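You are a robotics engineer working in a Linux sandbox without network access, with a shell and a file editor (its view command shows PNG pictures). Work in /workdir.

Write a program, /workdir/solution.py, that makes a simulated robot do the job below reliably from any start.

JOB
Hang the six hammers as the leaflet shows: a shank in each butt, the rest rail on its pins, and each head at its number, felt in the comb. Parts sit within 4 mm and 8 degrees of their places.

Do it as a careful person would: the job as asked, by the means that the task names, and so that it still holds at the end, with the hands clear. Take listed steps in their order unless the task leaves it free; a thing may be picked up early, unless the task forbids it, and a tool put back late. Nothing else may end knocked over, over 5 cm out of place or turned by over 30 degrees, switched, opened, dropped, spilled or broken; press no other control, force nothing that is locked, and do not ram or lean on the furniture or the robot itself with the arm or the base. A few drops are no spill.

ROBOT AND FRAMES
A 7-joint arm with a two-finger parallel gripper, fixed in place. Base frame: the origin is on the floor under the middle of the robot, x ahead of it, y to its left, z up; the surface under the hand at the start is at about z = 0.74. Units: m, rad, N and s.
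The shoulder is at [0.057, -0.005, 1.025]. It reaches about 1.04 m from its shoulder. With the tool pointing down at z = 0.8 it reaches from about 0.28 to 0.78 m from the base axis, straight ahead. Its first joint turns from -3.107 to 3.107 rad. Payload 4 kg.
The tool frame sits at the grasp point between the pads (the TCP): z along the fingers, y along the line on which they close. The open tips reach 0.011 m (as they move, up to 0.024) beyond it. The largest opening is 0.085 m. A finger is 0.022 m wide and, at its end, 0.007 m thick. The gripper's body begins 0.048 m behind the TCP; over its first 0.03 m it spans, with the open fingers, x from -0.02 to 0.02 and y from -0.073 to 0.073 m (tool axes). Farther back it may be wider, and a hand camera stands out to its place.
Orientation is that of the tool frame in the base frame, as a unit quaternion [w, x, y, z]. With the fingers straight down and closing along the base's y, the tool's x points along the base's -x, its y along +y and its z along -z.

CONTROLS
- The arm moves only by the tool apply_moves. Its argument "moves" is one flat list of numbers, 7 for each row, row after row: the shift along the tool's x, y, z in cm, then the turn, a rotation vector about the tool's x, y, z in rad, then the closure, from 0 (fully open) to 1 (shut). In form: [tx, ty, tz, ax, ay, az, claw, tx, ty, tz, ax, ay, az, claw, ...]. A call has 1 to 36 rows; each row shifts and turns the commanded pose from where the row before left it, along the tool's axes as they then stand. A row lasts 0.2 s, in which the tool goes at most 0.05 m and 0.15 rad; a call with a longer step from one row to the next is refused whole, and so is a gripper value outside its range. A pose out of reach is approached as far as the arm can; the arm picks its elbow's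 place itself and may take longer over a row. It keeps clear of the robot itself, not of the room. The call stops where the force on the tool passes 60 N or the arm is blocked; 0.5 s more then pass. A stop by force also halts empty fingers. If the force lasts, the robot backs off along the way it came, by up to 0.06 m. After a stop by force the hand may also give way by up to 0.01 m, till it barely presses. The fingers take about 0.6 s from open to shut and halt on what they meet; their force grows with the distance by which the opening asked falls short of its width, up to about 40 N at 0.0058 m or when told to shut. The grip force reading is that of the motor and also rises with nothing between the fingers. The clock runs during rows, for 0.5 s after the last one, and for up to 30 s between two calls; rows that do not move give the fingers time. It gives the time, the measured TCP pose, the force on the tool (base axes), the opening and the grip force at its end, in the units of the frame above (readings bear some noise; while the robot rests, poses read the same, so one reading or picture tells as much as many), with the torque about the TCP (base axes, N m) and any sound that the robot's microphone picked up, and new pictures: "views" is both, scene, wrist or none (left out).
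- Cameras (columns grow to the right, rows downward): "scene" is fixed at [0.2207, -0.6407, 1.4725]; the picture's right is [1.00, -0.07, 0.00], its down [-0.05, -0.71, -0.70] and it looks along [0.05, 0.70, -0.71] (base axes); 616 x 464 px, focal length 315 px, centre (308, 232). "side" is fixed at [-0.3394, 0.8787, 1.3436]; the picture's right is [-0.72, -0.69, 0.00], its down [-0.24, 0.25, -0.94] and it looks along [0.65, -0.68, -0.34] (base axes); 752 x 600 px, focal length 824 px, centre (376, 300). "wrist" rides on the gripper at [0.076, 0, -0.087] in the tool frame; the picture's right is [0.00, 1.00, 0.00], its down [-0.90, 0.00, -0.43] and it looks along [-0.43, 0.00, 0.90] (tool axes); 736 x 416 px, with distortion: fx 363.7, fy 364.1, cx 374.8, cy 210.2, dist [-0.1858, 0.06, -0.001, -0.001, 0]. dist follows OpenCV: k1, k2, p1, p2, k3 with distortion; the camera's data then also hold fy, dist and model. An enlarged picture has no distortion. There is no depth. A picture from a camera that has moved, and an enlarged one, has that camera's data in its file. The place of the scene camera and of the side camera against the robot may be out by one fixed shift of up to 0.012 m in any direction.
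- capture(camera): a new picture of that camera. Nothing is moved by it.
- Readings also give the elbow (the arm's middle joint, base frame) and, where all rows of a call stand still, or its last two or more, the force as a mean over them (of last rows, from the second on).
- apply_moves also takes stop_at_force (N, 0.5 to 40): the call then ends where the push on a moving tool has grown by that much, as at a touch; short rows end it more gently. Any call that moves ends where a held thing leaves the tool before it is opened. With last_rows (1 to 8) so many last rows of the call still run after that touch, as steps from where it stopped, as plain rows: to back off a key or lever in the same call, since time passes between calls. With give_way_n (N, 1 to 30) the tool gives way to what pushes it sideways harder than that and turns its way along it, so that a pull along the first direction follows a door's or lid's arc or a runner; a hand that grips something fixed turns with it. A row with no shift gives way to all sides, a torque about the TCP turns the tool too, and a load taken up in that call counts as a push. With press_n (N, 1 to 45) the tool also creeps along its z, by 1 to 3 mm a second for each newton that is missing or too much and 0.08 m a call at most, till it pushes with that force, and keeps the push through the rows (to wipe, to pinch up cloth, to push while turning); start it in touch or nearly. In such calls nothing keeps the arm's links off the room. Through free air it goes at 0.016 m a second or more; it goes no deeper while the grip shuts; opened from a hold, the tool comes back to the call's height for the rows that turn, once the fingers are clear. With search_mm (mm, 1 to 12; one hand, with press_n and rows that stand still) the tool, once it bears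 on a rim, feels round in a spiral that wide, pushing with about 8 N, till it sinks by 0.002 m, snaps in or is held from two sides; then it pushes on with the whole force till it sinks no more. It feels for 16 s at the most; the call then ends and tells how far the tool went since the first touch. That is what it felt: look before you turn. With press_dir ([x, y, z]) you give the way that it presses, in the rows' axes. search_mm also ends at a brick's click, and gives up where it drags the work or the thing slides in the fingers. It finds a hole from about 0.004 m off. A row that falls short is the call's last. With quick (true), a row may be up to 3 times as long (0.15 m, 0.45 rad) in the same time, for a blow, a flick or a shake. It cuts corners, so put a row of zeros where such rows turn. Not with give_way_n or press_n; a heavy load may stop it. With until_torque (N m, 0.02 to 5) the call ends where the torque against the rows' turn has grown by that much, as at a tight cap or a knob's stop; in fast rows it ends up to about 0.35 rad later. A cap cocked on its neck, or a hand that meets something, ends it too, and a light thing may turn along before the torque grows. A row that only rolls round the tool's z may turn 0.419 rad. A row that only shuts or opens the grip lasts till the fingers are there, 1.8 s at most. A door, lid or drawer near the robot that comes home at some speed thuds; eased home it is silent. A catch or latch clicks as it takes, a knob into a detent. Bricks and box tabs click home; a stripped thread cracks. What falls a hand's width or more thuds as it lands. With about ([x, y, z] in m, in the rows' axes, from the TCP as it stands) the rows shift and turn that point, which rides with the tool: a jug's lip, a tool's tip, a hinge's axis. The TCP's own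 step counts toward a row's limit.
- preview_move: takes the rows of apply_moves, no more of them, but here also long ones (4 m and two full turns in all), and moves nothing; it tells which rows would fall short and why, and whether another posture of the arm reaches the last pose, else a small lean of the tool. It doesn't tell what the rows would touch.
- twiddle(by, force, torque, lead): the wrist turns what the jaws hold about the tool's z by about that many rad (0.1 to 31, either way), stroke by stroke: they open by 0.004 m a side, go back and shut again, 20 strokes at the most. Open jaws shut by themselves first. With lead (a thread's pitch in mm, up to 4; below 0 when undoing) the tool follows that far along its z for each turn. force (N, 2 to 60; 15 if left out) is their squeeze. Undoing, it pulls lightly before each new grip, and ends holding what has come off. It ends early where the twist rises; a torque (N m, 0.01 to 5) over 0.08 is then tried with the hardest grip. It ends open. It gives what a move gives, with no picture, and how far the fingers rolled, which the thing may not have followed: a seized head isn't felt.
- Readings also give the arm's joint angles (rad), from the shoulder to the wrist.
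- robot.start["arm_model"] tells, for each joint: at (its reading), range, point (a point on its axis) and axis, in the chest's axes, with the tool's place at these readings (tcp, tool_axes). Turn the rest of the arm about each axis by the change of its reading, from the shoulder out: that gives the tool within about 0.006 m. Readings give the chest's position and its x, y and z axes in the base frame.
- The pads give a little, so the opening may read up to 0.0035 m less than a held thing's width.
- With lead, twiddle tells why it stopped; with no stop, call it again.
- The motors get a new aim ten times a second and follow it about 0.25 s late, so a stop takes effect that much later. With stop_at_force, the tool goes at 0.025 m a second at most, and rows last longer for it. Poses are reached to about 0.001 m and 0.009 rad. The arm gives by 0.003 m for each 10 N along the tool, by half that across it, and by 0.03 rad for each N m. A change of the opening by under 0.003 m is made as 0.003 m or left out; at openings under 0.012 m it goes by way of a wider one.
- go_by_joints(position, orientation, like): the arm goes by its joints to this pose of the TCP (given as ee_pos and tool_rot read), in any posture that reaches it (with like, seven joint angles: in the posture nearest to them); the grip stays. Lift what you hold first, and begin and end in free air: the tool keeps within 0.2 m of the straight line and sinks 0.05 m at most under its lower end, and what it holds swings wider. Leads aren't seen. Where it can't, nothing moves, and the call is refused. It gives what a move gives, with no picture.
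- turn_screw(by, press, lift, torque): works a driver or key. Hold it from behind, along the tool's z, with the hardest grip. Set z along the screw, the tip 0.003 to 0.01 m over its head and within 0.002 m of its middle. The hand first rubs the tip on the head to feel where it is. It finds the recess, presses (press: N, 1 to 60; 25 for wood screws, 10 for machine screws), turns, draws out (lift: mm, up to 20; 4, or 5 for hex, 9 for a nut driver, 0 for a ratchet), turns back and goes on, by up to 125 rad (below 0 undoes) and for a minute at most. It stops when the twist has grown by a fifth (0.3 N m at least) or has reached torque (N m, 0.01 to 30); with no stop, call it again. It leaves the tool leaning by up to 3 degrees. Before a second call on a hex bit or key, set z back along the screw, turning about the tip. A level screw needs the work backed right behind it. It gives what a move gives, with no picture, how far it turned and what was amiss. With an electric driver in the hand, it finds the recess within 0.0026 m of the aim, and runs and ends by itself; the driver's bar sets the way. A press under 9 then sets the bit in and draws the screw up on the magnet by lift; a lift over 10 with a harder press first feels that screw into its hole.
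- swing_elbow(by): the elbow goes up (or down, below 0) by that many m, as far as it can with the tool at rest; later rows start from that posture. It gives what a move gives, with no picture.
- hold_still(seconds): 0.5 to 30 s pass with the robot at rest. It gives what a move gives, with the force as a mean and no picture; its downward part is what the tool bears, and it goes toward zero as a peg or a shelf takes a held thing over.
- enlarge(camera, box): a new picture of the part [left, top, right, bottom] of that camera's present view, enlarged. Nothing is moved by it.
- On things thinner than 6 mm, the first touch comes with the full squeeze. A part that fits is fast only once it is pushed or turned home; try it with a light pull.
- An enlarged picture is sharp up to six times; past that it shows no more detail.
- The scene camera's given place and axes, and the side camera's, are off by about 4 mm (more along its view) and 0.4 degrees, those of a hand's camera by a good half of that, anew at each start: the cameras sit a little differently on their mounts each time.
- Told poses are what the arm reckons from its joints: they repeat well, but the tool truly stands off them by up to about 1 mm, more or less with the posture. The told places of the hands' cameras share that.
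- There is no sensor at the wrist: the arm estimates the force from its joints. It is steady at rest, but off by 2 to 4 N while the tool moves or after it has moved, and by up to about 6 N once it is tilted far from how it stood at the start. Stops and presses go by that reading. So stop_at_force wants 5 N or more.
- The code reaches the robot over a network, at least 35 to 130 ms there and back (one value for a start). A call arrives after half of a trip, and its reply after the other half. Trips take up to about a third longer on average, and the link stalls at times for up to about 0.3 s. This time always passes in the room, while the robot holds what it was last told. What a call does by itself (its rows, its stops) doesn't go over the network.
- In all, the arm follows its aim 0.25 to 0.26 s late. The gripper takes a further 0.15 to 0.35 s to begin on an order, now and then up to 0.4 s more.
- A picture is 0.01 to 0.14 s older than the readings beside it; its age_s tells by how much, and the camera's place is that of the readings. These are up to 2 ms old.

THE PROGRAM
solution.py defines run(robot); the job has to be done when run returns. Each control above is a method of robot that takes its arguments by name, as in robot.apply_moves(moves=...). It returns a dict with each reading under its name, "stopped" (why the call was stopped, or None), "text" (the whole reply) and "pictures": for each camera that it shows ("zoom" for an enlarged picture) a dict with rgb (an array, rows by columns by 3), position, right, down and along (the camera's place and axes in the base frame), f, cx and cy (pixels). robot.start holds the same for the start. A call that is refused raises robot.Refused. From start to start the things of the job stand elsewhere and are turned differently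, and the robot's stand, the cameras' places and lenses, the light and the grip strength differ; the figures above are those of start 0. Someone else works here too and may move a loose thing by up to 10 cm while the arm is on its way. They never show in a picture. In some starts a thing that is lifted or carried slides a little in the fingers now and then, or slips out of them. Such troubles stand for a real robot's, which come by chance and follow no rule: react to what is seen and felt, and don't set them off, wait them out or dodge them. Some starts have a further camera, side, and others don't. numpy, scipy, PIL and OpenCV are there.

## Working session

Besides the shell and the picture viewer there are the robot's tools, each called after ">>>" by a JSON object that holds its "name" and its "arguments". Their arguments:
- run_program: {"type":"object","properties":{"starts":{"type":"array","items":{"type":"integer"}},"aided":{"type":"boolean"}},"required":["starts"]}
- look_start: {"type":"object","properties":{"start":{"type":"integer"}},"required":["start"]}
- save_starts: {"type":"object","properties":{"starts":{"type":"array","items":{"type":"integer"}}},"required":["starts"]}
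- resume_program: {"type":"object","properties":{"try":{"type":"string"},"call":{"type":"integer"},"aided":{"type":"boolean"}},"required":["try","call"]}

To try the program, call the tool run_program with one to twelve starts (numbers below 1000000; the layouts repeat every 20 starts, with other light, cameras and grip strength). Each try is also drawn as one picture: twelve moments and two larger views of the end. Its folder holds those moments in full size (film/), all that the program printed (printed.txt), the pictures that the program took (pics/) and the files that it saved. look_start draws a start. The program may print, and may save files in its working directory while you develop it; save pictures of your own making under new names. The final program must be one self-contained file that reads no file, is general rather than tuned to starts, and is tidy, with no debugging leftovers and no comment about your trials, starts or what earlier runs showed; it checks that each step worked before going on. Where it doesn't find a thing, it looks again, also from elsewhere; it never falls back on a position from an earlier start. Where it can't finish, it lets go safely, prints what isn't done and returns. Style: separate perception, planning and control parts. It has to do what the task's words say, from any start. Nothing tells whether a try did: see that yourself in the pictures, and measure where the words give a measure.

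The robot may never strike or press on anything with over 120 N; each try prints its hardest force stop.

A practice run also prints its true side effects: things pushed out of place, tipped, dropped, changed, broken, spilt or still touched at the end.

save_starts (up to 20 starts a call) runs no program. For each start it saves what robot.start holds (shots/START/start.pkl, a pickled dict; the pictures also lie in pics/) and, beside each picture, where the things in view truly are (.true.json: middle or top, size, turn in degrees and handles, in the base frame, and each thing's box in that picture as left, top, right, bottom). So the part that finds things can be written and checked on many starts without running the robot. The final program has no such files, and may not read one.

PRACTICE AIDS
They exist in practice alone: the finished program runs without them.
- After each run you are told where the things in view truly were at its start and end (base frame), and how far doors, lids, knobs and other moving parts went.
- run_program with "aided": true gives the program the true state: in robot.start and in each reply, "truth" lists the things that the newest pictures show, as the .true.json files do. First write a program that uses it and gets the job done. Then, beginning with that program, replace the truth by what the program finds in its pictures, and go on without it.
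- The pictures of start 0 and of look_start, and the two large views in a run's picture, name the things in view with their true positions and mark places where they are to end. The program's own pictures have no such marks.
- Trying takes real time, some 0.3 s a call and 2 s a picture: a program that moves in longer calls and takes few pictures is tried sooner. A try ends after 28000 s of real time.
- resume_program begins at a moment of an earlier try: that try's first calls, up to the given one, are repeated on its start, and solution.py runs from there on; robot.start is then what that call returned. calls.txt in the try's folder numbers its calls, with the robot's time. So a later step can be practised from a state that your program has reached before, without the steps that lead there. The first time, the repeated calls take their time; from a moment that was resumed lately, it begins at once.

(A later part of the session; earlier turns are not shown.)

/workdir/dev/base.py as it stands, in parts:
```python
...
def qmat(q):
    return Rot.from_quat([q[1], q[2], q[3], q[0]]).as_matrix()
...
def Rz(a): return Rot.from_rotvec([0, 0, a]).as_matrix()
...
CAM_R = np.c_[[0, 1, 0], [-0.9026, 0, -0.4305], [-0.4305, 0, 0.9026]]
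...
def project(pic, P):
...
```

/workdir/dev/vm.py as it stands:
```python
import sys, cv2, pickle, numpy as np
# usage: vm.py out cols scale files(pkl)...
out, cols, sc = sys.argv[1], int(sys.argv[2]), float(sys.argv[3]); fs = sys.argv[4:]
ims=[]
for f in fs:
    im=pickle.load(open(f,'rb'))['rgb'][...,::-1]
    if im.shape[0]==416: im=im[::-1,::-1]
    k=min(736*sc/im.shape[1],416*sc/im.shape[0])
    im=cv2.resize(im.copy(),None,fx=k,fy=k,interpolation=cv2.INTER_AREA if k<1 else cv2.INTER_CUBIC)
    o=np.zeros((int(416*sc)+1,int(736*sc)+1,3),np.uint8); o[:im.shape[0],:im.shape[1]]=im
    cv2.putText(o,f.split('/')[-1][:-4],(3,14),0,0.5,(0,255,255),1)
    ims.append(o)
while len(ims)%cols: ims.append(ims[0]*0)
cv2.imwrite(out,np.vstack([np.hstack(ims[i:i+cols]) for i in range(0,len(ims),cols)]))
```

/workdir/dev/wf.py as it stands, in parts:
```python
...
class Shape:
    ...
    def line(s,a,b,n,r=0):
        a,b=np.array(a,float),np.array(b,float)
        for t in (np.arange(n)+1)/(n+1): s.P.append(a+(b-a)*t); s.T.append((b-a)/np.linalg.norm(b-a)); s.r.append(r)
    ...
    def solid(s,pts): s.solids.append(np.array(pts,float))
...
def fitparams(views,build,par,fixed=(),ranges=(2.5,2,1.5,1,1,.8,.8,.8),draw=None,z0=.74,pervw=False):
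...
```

View /tmp/m1.png

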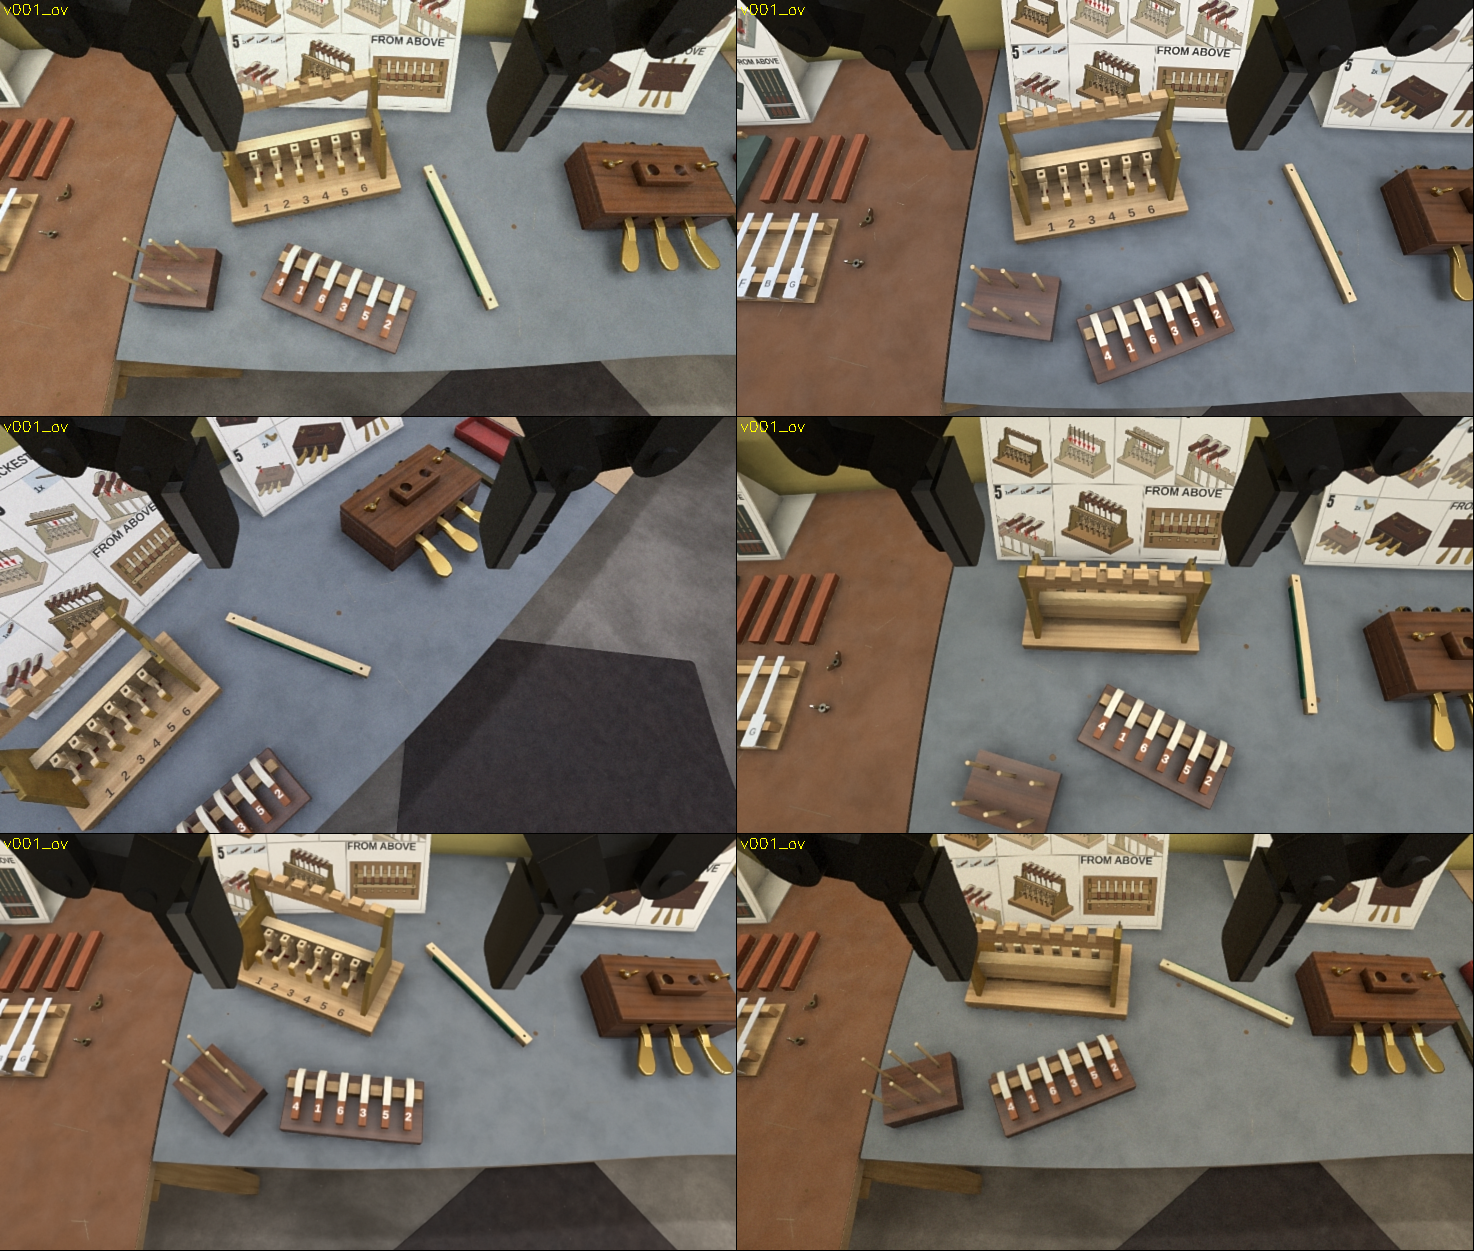

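View /tmp/m2.png

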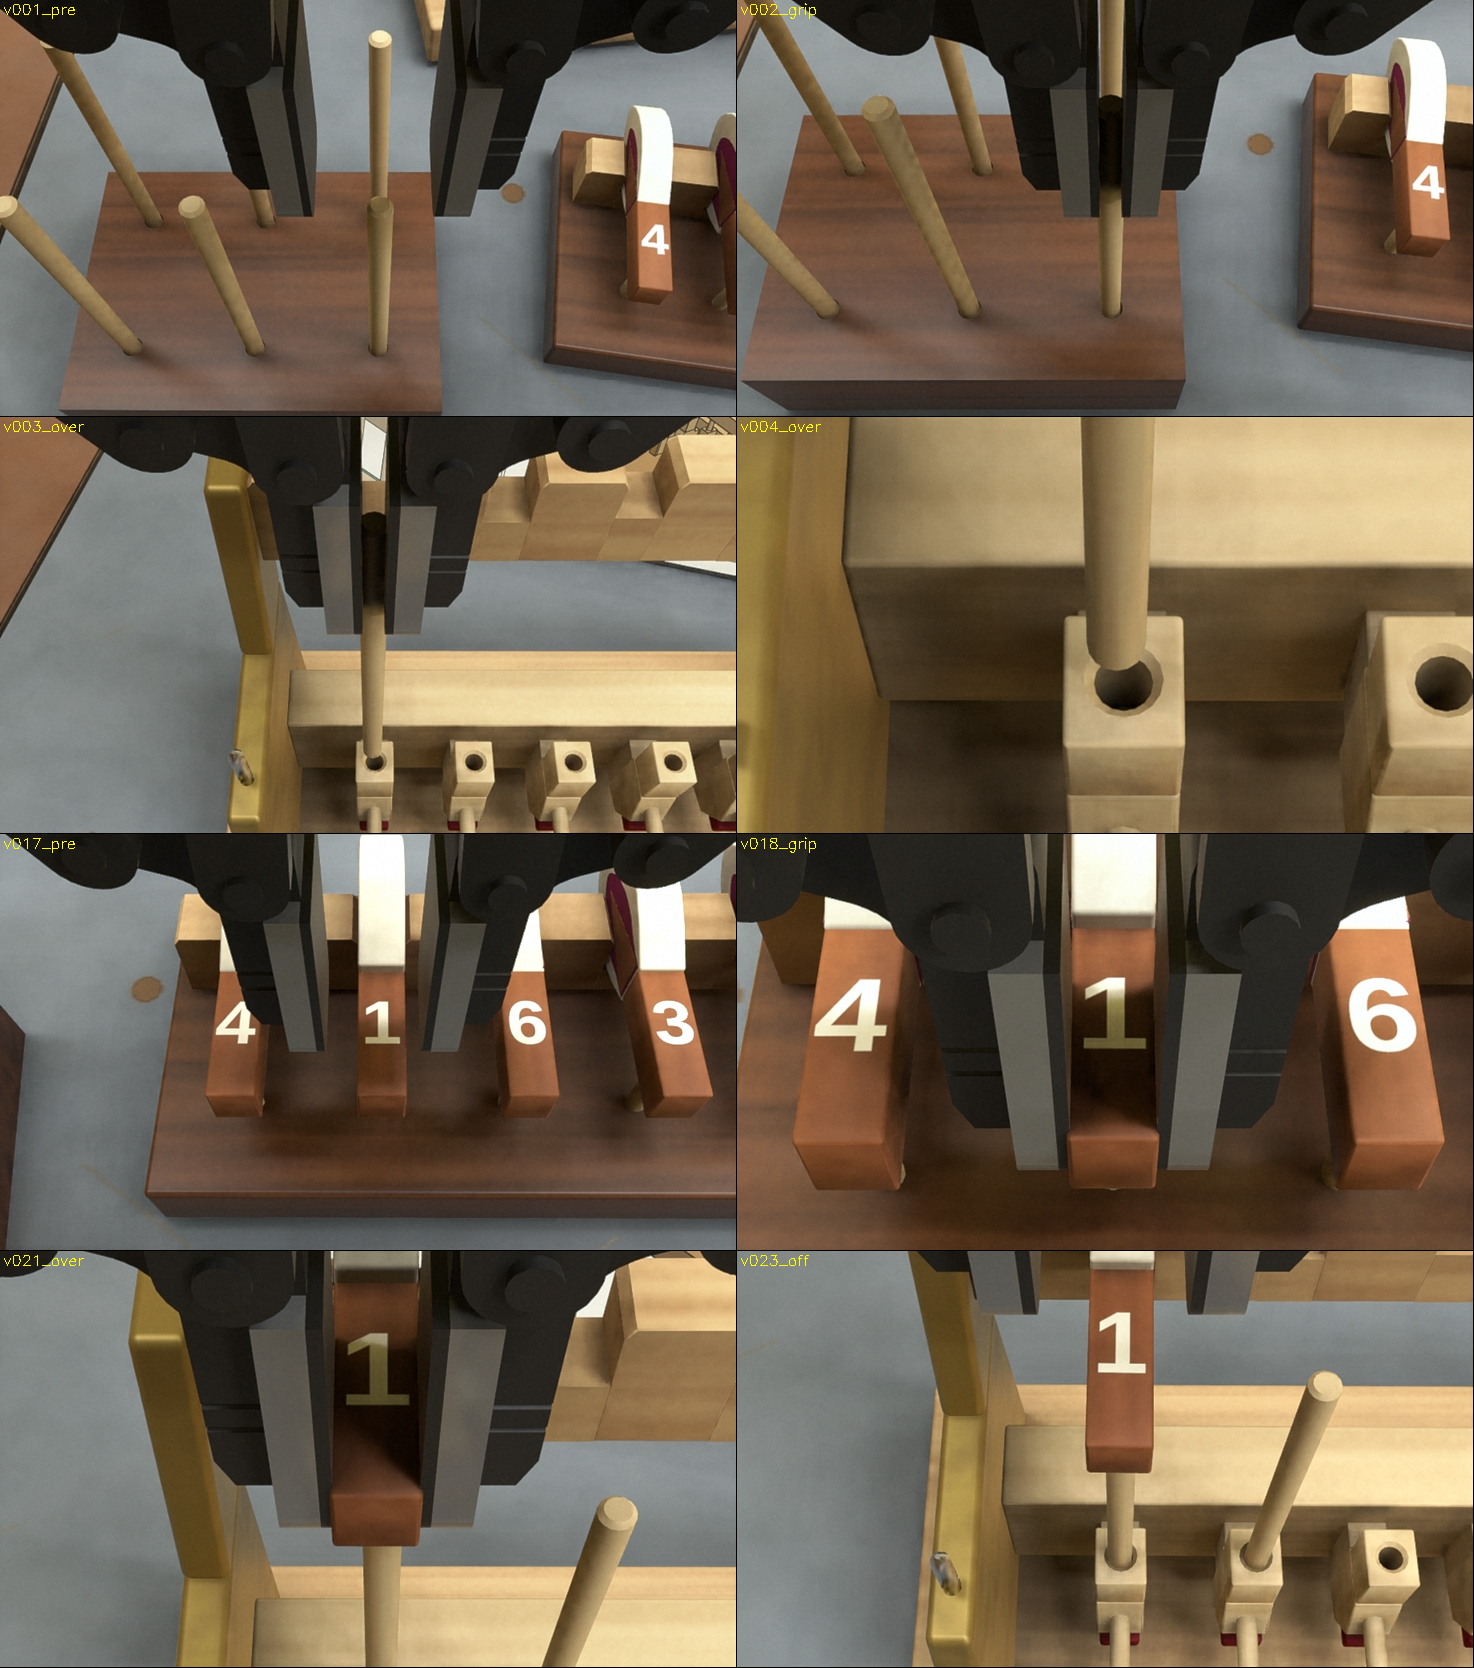

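View /tmp/m3.png

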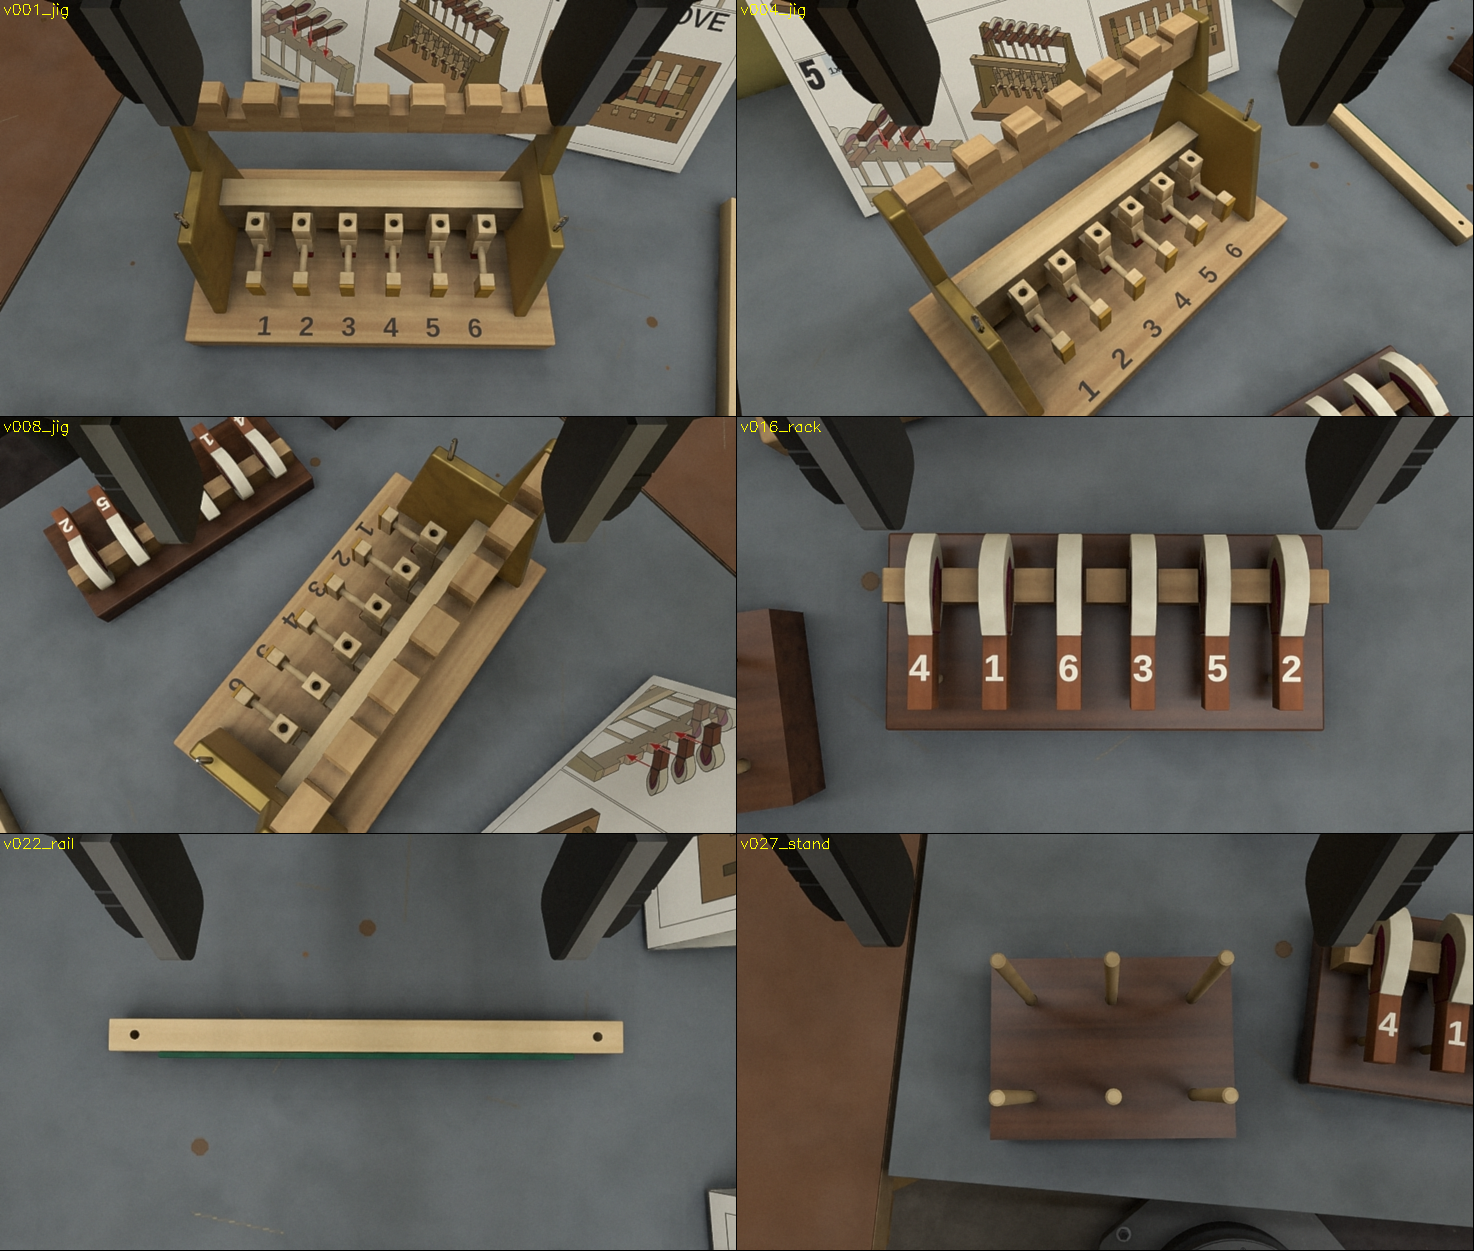

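```bash
cd /workdir; ls runs/006_start0; python dev/vm.py /tmp/m1.png 2 1.0 runs/010_start{1,2}/v002_f.pkl $(ls runs/006_start0/v*.pkl | head -4); python - <<'E'
import pickle,json,numpy as np
np.set_printoptions(precision=4,suppress=True)
s=pickle.load(open('shots/0/start.pkl','rb'))
print([k for k in s]); print(s['arm_model'])
for i in range(20):
    s=pickle.load(open(f'shots/{i}/start.pkl','rb'))
    T={}
    for c in ('scene','wrist','side'):
        try:
            for t in json.load(open(f'shots/{i}/pics/000_{c}.true.json'))['things']: T[t['name']]=t
        except FileNotFoundError: pass
    print(i, s['ee_pos'], round(s['joint angles'][6],2), [(k[-5:],T[k]['centre'][:2],T[k]['yaw'],T[k]['foot_top_z'][0]) for k in ('hammer jig','hammer rest rail') if k in T], 'side' in s['pictures'])
print(list(T))
E
```

```text
calls.txt
film
film.png
pics
printed.txt
solution.py
v001_claw.pkl
v002_claw.pkl
v003_side.pkl
v004_claw.pkl
v005_claw.pkl
v006_side.pkl
v007_claw.pkl
v008_side.pkl
v009_side.pkl
['stopped', 'text', 'time_s', 'ee_pos', 'tool_rot', 'ft_force', 'ft_torque', 'opening', 'finger_force', 'joint angles', 'elbow', 'chest position', 'chest axes', 'pictures', 'arm_model']
{'at': [-0.55641, 0.35832, -1.04109, 1.38492, 0.30665, 1.57202, 2.68449], 'range': [[-3.05433, 3.05433], [-2.19911, 2.19911], [-3.05433, 3.05433], [0.03491, 2.53073], [-3.05433, 3.05433], [-2.04204, 2.04204], [-3.05433, 3.05433]], 'point': [[0.06, 0.0, -0.1284], [0.0572, -0.0046, 0.0], [0.1164, -0.049, 0.197], [0.1764, -0.0825, 0.396], [0.3609, 0.0148, 0.3977], [0.4559, 0.0616, 0.3976], [0.4554, 0.0617, 0.2301]], 'axis': [[0.0, 0.0, 1.0], [0.5282, 0.8491, 0.0], [-0.2978, 0.1852, -0.9365], [-0.4194, 0.8559, 0.3027], [-0.8978, -0.4403, 0.001], [-0.4403, 0.8978, 0.0009], [0.0023, 0.0002, 1.0]], 'slides':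 [False, False, False, False, False, False, False], 'tcp': [0.4551, 0.0617, 0.0881], 'tool_axes': [[-1.0, 0.0011, 0.0023], [0.0011, 1.0, -0.0002], [-0.0023, -0.0002, -1.0]]}
0 [0.4549, 0.062, 1.1127] 2.68 [('r jig', [0.609, 0.059], -76.0, 0.74), (' rail', [0.609, -0.236], 176.0, 0.74)] True
1 [0.2648, 0.2674, 1.1101] 2.23 [('r jig', [0.72, 0.107], -77.0, 0.74), (' rail', [0.603, -0.134], 19.0, 0.74)] True
2 [0.4546, 0.3304, 1.0304] 2.4 [('r jig', [0.685, 0.03], -79.0, 0.74), (' rail', [0.608, -0.35], -167.0, 0.74)] True
3 [0.2646, 0.3536, 1.0174] 2.09 [('r jig', [0.474, 0.382], -39.0, 0.74), (' rail', [0.612, 0.127], 68.0, 0.74)] True
4 [0.4423, -0.1245, 1.0989] -2.74 [('r jig', [0.677, 0.0], 88.0, 0.74), (' rail', [0.621, -0.325], -7.0, 0.74)] True
5 [0.4584, -0.0345, 1.0358] 2.36 [('r jig', [0.783, 0.101], -114.0, 0.74), (' rail', [0.745, -0.184], 38.0, 0.74)] True
6 [0.394, 0.1733, 1.0536] 2.51 [('r jig', [0.776, 0.105], 84.0, 0.74), (' rail', [0.744, -0.208], -118.0, 0.74)] True
7 [0.3824, -0.2556, 1.1187] -2.34 [('r jig', [0.789, 0.072], -89.0, 0.74), (' rail', [0.685, -0.189], -151.0, 0.74)] True
8 [0.4595, -0.0125, 1.0448] 2.29 [('r jig', [0.745, 0.109], 81.0, 0.74), (' rail', [0.742, -0.241], -57.0, 0.74)] True
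9 [0.4812, -0.2523, 1.0248] -2.37 [('r jig', [0.711, 0.035], 83.0, 0.74), (' rail', [0.698, -0.25], 48.0, 0.74)] True
10 [0.4808, -0.253, 1.0726] -2.38 [('r jig', [0.729, 0.008], 115.0, 0.74), (' rail', [0.652, -0.281], -160.0, 0.74)] True
11 [0.459, 0.0298, 1.0283] 2.65 [('r jig', [0.658, 0.067], -86.0, 0.74), (' rail', [0.524, -0.163], 20.0, 0.74)] True
12 [0.4329, -0.161, 1.054] -2.52 [('r jig', [0.744, -0.012], 64.0, 0.74), (' rail', [0.709, -0.282], 159.0, 0.74)] True
13 [0.4443, -0.1486, 1.095] -2.65 [('r jig', [0.741, -0.093], -86.0, 0.74), (' rail', [0.761, -0.287], 8.0, 0.74)] True
14 [0.466, 0.0829, 1.0258] 2.5 [('r jig', [0.722, 0.047], 76.0, 0.74), (' rail', [0.641, -0.226], 14.0, 0.74)] True
15 [0.46, 0.0092, 1.0855] 2.45 [('r jig', [0.61, 0.072], 96.0, 0.74), (' rail', [0.59, -0.218], -133.0, 0.74)] True
16 [0.3091, 0.3403, 1.0209] 2.2 [('r jig', [0.646, -0.027], -100.0, 0.74), (' rail', [0.589, -0.311], -10.0, 0.74)] True
17 [0.4523, -0.0003, 1.0703] -2.49 [('r jig', [0.741, -0.115], -84.0, 0.74), (' rail', [0.747, -0.386], 19.0, 0.74)] True
18 [0.4597, 0.0108, 1.0845] 2.44 [('r jig', [0.67, 0.118], -89.0, 0.74), (' rail', [0.497, -0.149], -174.0, 0.74)] True
19 [0.357, 0.2898, 1.0894] 2.37 [('r jig', [0.727, -0.014], 89.0, 0.74), (' rail', [0.725, -0.307], -176.0, 0.74)] True
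['hammer jig', 'hammer shank', 'felt hammer head', 'hammer rest rail', 'shank stand']
```

View /tmp/m1.png

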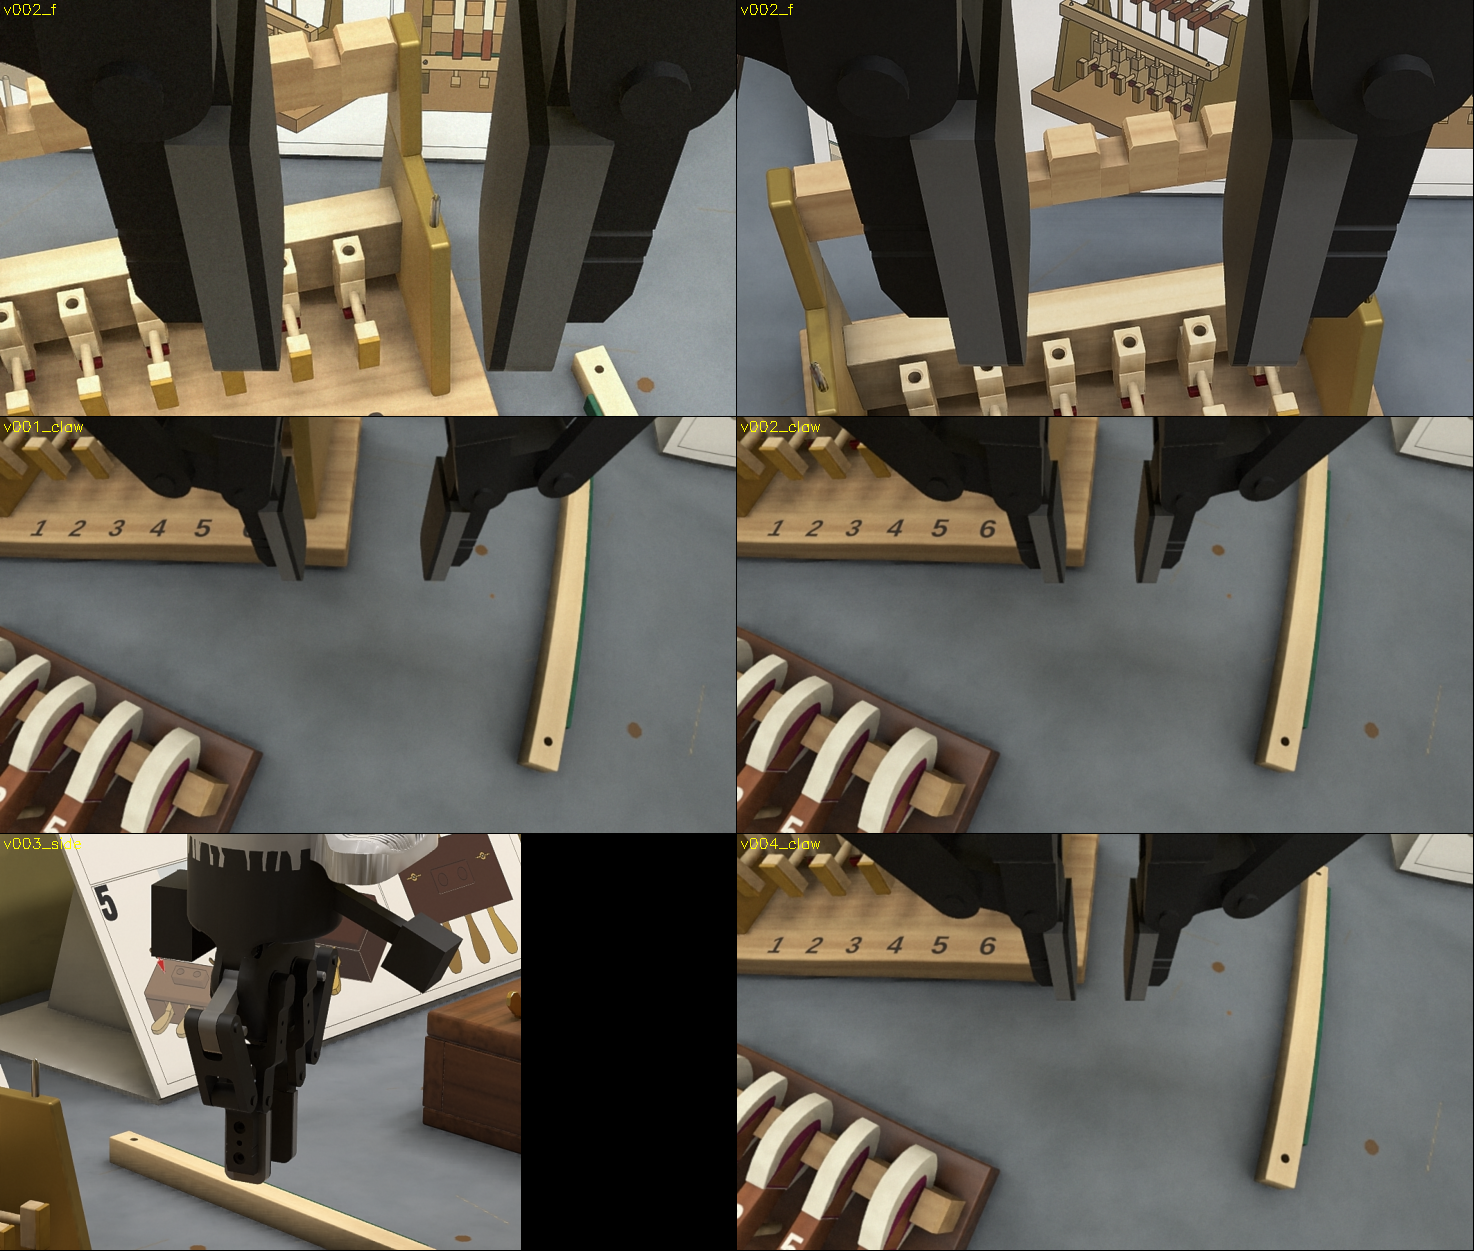

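```bash
cd /workdir; sed -i 's/np.log(v\[.rgb.\].astype(np.float32)+30)/v["rgb"].astype(np.float32)\/120/' dev/wf.py; grep -n "GaussianBlur" dev/wf.py; python dev/fj.py; python dev/fr.py
cat > dev/ff.py <<'E'
exec(open('dev/wf.py').read())
def pads(p):
    s=Shape(); g=type('o',(),p); h=g.h; t=g.tip
    for k in(-1,1):
        s.solid([(x,k*y,z) for x in(-g.b,11) for y in(h,h+g.th) for z in(t-g.L,t)])
        for y in(h,h+g.rub,h+g.th): s.line((11,k*y,t-g.L),(11,k*y,t),12)
        s.line((-g.b,k*h,t-g.L),(-g.b,k*h,t),12); s.line((-g.b,k*h,t),(11,k*h,t),8)
        s.line((11,k*h,t),(11,k*(h+g.th),t),6); s.line((11,k*(h+g.rub),t-g.L),(11,k*(h+g.th),t-g.L),5)
    return s
res=[]
for i in range(1,11):
    v=pickle.load(open(f'runs/010_start{i}/v002_f.pkl','rb'))
    R=qmat(v['tool_rot']); C=R.T@np.c_[v['right'],v['down'],v['along']]; P=R.T@(np.array(v['position'])-v['ee_pos'])
    print(i,P*1e3,Rot.from_matrix(CAM_R.T@C).as_rotvec()*1e3,v['opening'],v['f'])
    v['Pc'],v['Cc']=P,C
    par=dict(X=0,Y=0,Z=0,yaw=0,h=v['opening']*500,tip=24,b=11,th=7.5,rub=1.8,L=37.5)
    par=fitparams([v],pads,par,fixed=['yaw','h','tip','b','th','rub','L'],ranges=(5,4,3,2,1.5,1,.7),z0=0) if 0 else par
    import io,contextlib
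    best=None
    for X in(-2,0,2):
      for Y in(-2,0,2):
        o=io.StringIO()
        with contextlib.redirect_stdout(o): q=fitparams([v],pads,dict(par,X=X,Y=Y),fixed=['yaw','h','tip','b','th','rub','L'],ranges=(3,2,1.5,1,.7,.5,.5),z0=0)
        m=float(o.getvalue().split()[3])
        if best is None or m<best[0]: best=(m,q)
    res.append(fitparams([v],pads,best[1],fixed=['h','tip'],ranges=(.7,.5,.5,.4,.4,.3,.3),z0=0,draw=[0]))
print({k:round(float(np.median([r[k] for r in res])),2) for k in res[0]})
E
python dev/ff.py
```

```text
39:    if 'img' not in v: v['img']=cv2.GaussianBlur(v["rgb"].astype(np.float32)/120,(0,0),0.7)
median |r| mm 0.10520632828649723
X=607.75, Y=59.16, yaw=-76.44, bx=139.70, by=74.71, bz=23.24, ci=110.51, co=119.45, c0=-54.67, c1=64.32, c2=46.70, c3=-31.87, cz=117.86, p0=18.08, p1=28.77, pz=174.85, px=114.81, py=-20.73, pr=2.05, m0=11.19, m1=32.91, mz0=60.51?, mz1=81.88, pitch=31.97, nw=7.17, k0=30.15, k1=45.24, kz0=147.70, kz1=175.91, uw=5.98, u0=-11.89, u1=2.09, uz0=75.30, uz=90.21, hy=-4.95, hz=89.41, hr=2.63, hr2=4.20?, tw=4.82, t0=-44.50, t1=-36.13, tz0=55.00, tz=76.01, n0=160.90, n1=162.51, n2=164.06, n3=165.62, n4=167.18, n5=168.75
median |r| mm 0.08949052964637894
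X=405.70, Y=19.56, yaw=-93.01, bx=104.38, by=46.85, bz=19.24, pitch=31.97, ci=98.78, nw=7.10, k0=12.32, k1=27.41, kz1=39.31, py=-22.48, pr=2.47, w=5.16, y0=-34.37, y1=-2.36, z0=35.08, z1=45.59, fh=5.38, a=7.35, yb=19.26?, c=8.89, d=6.08, ye=43.55, fw=5.21
median |r| mm 0.21781090641324513
X=373.28, Y=228.10, yaw=-84.55, bx=59.83, by=44.83, bz=30.81, px=39.90, py=24.03, top=114.91, r=2.47, r2=2.79
median |r| mm 0.12662127528546874
X=607.24, Y=-233.55, yaw=176.02, bx=127.81, by=7.88, bz=16.38, fx=103.31, fy=11.75, f0=2.72, f1=15.63, hx=114.92, hy=0.06, r=2.17
1 [ 75.229    0.3715 -86.4498] [ 0.2538 -0.3602 -1.3763] 0.0217 1208.2
median |r| mm 0.05266772936708867
X=-1.36?, Y=-0.99, Z=-0.45?, yaw=0.17?, b=9.45?, th=7.24?, rub=1.72, L=37.26?
2 [ 75.6      0.3722 -86.0994] [-0.2228 -0.3462 -0.9924] 0.0217 1208.2
median |r| mm 0.03441337746802786
X=-0.45?, Y=-1.83, Z=1.08?, yaw=0.05?, b=11.08?, th=6.68, rub=1.61, L=37.47?
3 [ 75.9  -0.3 -86.4] [ 0.     -1.6519  0.3715] 0.0211 1208.2
median |r| mm 0.020785114027095517
X=-0.64?, Y=2.08, Z=-0.67?, yaw=0.11?, b=10.93?, th=7.64?, rub=1.77?, L=37.72?
4 [ 75.6   0.1 -86.4] [-0.3138 -1.5845 -0.1472] 0.0211 1208.2
median |r| mm 0.017232089251813132
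X=-1.51?, Y=-1.87, Z=2.39?, yaw=0.11?, b=10.90?, th=7.65?, rub=1.55, L=37.56?
5 [ 74.9275  -0.15   -86.25  ] [ 1.663  -1.5375 -0.7208] 0.0211 1208.2
median |r| mm 0.009376454062801881
X=1.32?, Y=-1.14, Z=1.00?, yaw=0.10?, b=10.72?, th=7.49?, rub=1.54, L=37.33?
6 [ 75.5272  -0.1272 -86.4517] [ 0.0313  0.0906 -0.2207] 0.0216 1208.2
median |r| mm 0.019338922054334157
X=1.39?, Y=-1.96, Z=-2.46?, yaw=-0.02?, b=10.90?, th=7.54?, rub=1.14?, L=37.51?
7 [ 75.8263   0.3518 -86.6518] [-0.104   1.4426  0.9102] 0.0213 1208.2
median |r| mm 0.04717134350898483
X=0.87?, Y=1.76, Z=-1.27?, yaw=0.34?, b=10.92?, th=7.58?, rub=1.15?, L=37.00?
8 [ 75.7994   0.3516 -86.2   ] [ 0.3564  0.9537 -0.8811] 0.0216 1208.2
median |r| mm 0.013925502218422717
X=2.95?, Y=-1.59, Z=-0.36?, yaw=-0.06?, b=11.02?, th=7.58?, rub=1.11?, L=37.67?
9 [ 76.2   0.  -86.3] [-1.3414  0.9839 -0.8839] 0.0212 1208.2
median |r| mm 0.02498284761539875
X=-1.26?, Y=1.48, Z=1.48?, yaw=0.08?, b=11.15?, th=7.23?, rub=1.74?, L=37.40?
10 [ 75.4  -0.5 -86.2] [ 0.1333 -1.3193  0.7193] 0.0208 1208.2
median |r| mm 0.005888183415433114
X=-1.59?, Y=-0.30, Z=0.59?, yaw=-0.03?, b=11.02?, th=7.47?, rub=1.73?, L=37.68?
{'X': -0.54, 'Y': -1.06, 'Z': 0.12, 'yaw': 0.09, 'h': 10.62, 'tip': 24.0, 'b': 10.93, 'th': 7.51, 'rub': 1.58, 'L': 37.49}
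```

```bash
cd /workdir; mkdir -p src; cat > dev/col.py <<'E'
exec(open('dev/wf.py').read())
def truth(i):
    T={}
    for c in ('scene','wrist','side'):
        for t in json.load(open(f'shots/{i}/pics/000_{c}.true.json'))['things']: T[t['name']]=t
    return T
def feat(rgb):
    L=np.log(cv2.GaussianBlur(rgb.astype(np.float32),(0,0),.8)+6)
    return np.dstack([L[...,0]-L[...,2], L[...,1]-(L[...,0]+L[...,2])/2, L.mean(2)])
S={'base':('hammer jig',[(x,y,23) for x in(-130,-100,-65,0,65,100,130) for y in(-70,70)]),'beam':('hammer jig',[(x,22,82) for x in range(-90,91,30)]),
'comb':('hammer jig',[(x,38,176) for x in range(-96,97,32)]),'cheek':('hammer jig',[(x,y,118) for x in(-115,115) for y in(-5,5)]),
'ring':('hammer jig',[(x,y,0) for x in(-160,160) for y in(-50,0,50)]),
'stand':('shank stand',[(x,y,30) for x in(-50,-20,20,50) for y in(-35,0,35)]),'rack':('head rack',[(x,-40,18) for x in range(-96,97,32)]),
'felt':('head rack',[(x,19,52) for x in range(-80,81,32)]),'tail':('head rack',[(x,-28,45) for x in range(-80,81,32)]),'rail':('hammer rest rail',[(x,-2,16) for x in range(-100,101,20)])}
for i in range(1,11):
    v=pickle.load(open(f'runs/010_start{i}/v001_ov.pkl','rb')); F=feat(v['rgb']); T=truth(i)
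    f=F.reshape(-1,3); f=f[f[:,2]>np.percentile(f[:,2],30)]; f=f[f[:,0]<np.percentile(f[:,0],20)]; ref=np.median(f,0)
    out=''
    for k,(n,P) in S.items():
        if n not in T: continue
        t=T[n]; W=np.array(P)*1e-3@Rz(np.radians(t['yaw'])).T+[*t['centre'][:2],.74]; uv=project(v,W).round().astype(int)
        uv=uv[(uv>0).all(1)&(uv<[736,416]).all(1)]
        if len(uv): m=np.median(F[uv[:,1],uv[:,0]],0)-ref; out+=' %s %.2f %.2f %.2f|'%(k,*m)
    print(i,ref.round(2),out)
v=pickle.load(open('runs/010_start1/v001_ov.pkl','rb')); F=feat(v['rgb'])[::-1,::-1]
for n,(x,y) in dict(brown=(60,300),pedal=(600,180),white=(420,20),floor=(300,400),finger=(200,80),green=(447,225)).items(): print(n,(F[y,x]-F[250,530]).round(2))
E
python dev/col.py
```

```text
1 [-0.07  0.02  4.96]  base 0.50 0.06 0.29| beam 0.33 0.08 0.44| comb 0.44 0.07 0.37| cheek 0.58 0.12 -0.62| ring 0.02 -0.00 -0.08| stand 0.46 -0.05 -0.25| rail 0.28 0.07 0.45|
2 [-0.13 -0.    4.88]  base 0.55 0.05 0.29| beam 0.46 0.06 0.48| comb 0.58 0.06 0.40| cheek 0.84 0.17 -0.18| ring 0.02 0.00 -0.16| rail 0.44 0.06 0.50|
3 [-0.17 -0.02  4.83]  base 0.55 0.05 0.28| beam 0.45 0.06 0.49| comb 0.57 0.05 0.39| cheek 0.77 0.17 -0.15| ring 0.03 0.00 -0.13| rack 0.38 -0.06 -0.21| felt 0.22 0.03 0.57| tail 0.84 -0.06 -0.21| rail 0.43 0.06 0.50|
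4 [-0.05  0.02  4.86]  base 0.55 0.05 0.24| beam 0.48 0.07 0.34| comb 0.58 0.06 0.37| cheek 0.57 0.06 0.32| ring 0.03 0.01 -0.17| stand 0.41 -0.05 -0.18| rack 0.31 -0.05 -0.12| felt 0.18 0.02 0.63| tail 0.78 -0.06 -0.14| rail 0.43 0.06 0.48|
5 [-0.06  0.01  4.92]  base 0.53 0.05 0.28| beam 0.44 0.07 0.42| comb 0.57 0.06 0.32| cheek 0.55 0.10 -0.03| ring 0.15 0.02 -0.46| stand 0.52 -0.06 -0.39| rack 0.32 -0.06 -0.13| felt 0.19 0.02 0.56| tail 0.80 -0.05 -0.17| rail 0.41 0.07 0.47|
6 [0.04 0.03 4.87]  base 0.54 0.05 0.15| beam 0.50 0.08 0.15| comb 0.46 0.07 0.34| cheek 0.61 0.11 -0.98| ring 0.02 0.00 -0.14| stand 0.55 -0.06 -0.42| rack 0.37 -0.05 -0.26| felt 0.09 0.01 0.51| tail 0.79 -0.04 -0.20| rail 0.31 0.07 0.43|
7 [-0.01  0.    4.91]  base 0.53 0.05 0.28| beam 0.42 0.06 0.45| comb 0.57 0.06 0.30| cheek 0.79 0.17 -0.24| ring 0.01 -0.00 -0.15| rail 0.39 0.07 0.46|
8 [0.01 0.01 4.77]  base 0.58 0.06 0.18| beam 0.49 0.07 0.34| comb 0.58 0.07 0.32| cheek 0.50 0.09 -0.63| ring 0.02 0.01 -0.14| stand 0.43 -0.04 -0.27| rack 0.31 -0.04 -0.12| felt 0.18 0.02 0.62| tail 0.79 -0.05 -0.13| rail 0.42 0.06 0.47|
9 [-0.02  0.02  4.86]  base 0.57 0.06 0.19| beam 0.49 0.07 0.27| comb 0.52 0.05 0.36| cheek 0.56 0.06 0.32| ring 0.02 0.00 -0.16| rack 0.32 -0.05 -0.16| felt 0.17 0.02 0.63| tail 0.73 -0.06 -0.08| rail 0.30 0.04 0.31|
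10 [-0.2   0.    4.91]  base 0.58 0.05 0.19| beam 0.47 0.06 0.37| comb 0.58 0.06 0.35| cheek 0.72 0.14 -0.24| ring 0.06 0.00 -0.17| rack 0.35 -0.06 -0.10| felt 0.21 0.02 0.59| tail 0.77 -0.06 -0.12| rail 0.44 0.06 0.49|
brown [ 0.66 -0.02 -0.25]
pedal [ 0.72 -0.04 -0.51]
white [0.14 0.01 0.43]
floor [ 0.21  0.02 -0.56]
finger [ 0.26  0.04 -1.16]
green [-0.14  0.38 -1.27]
```

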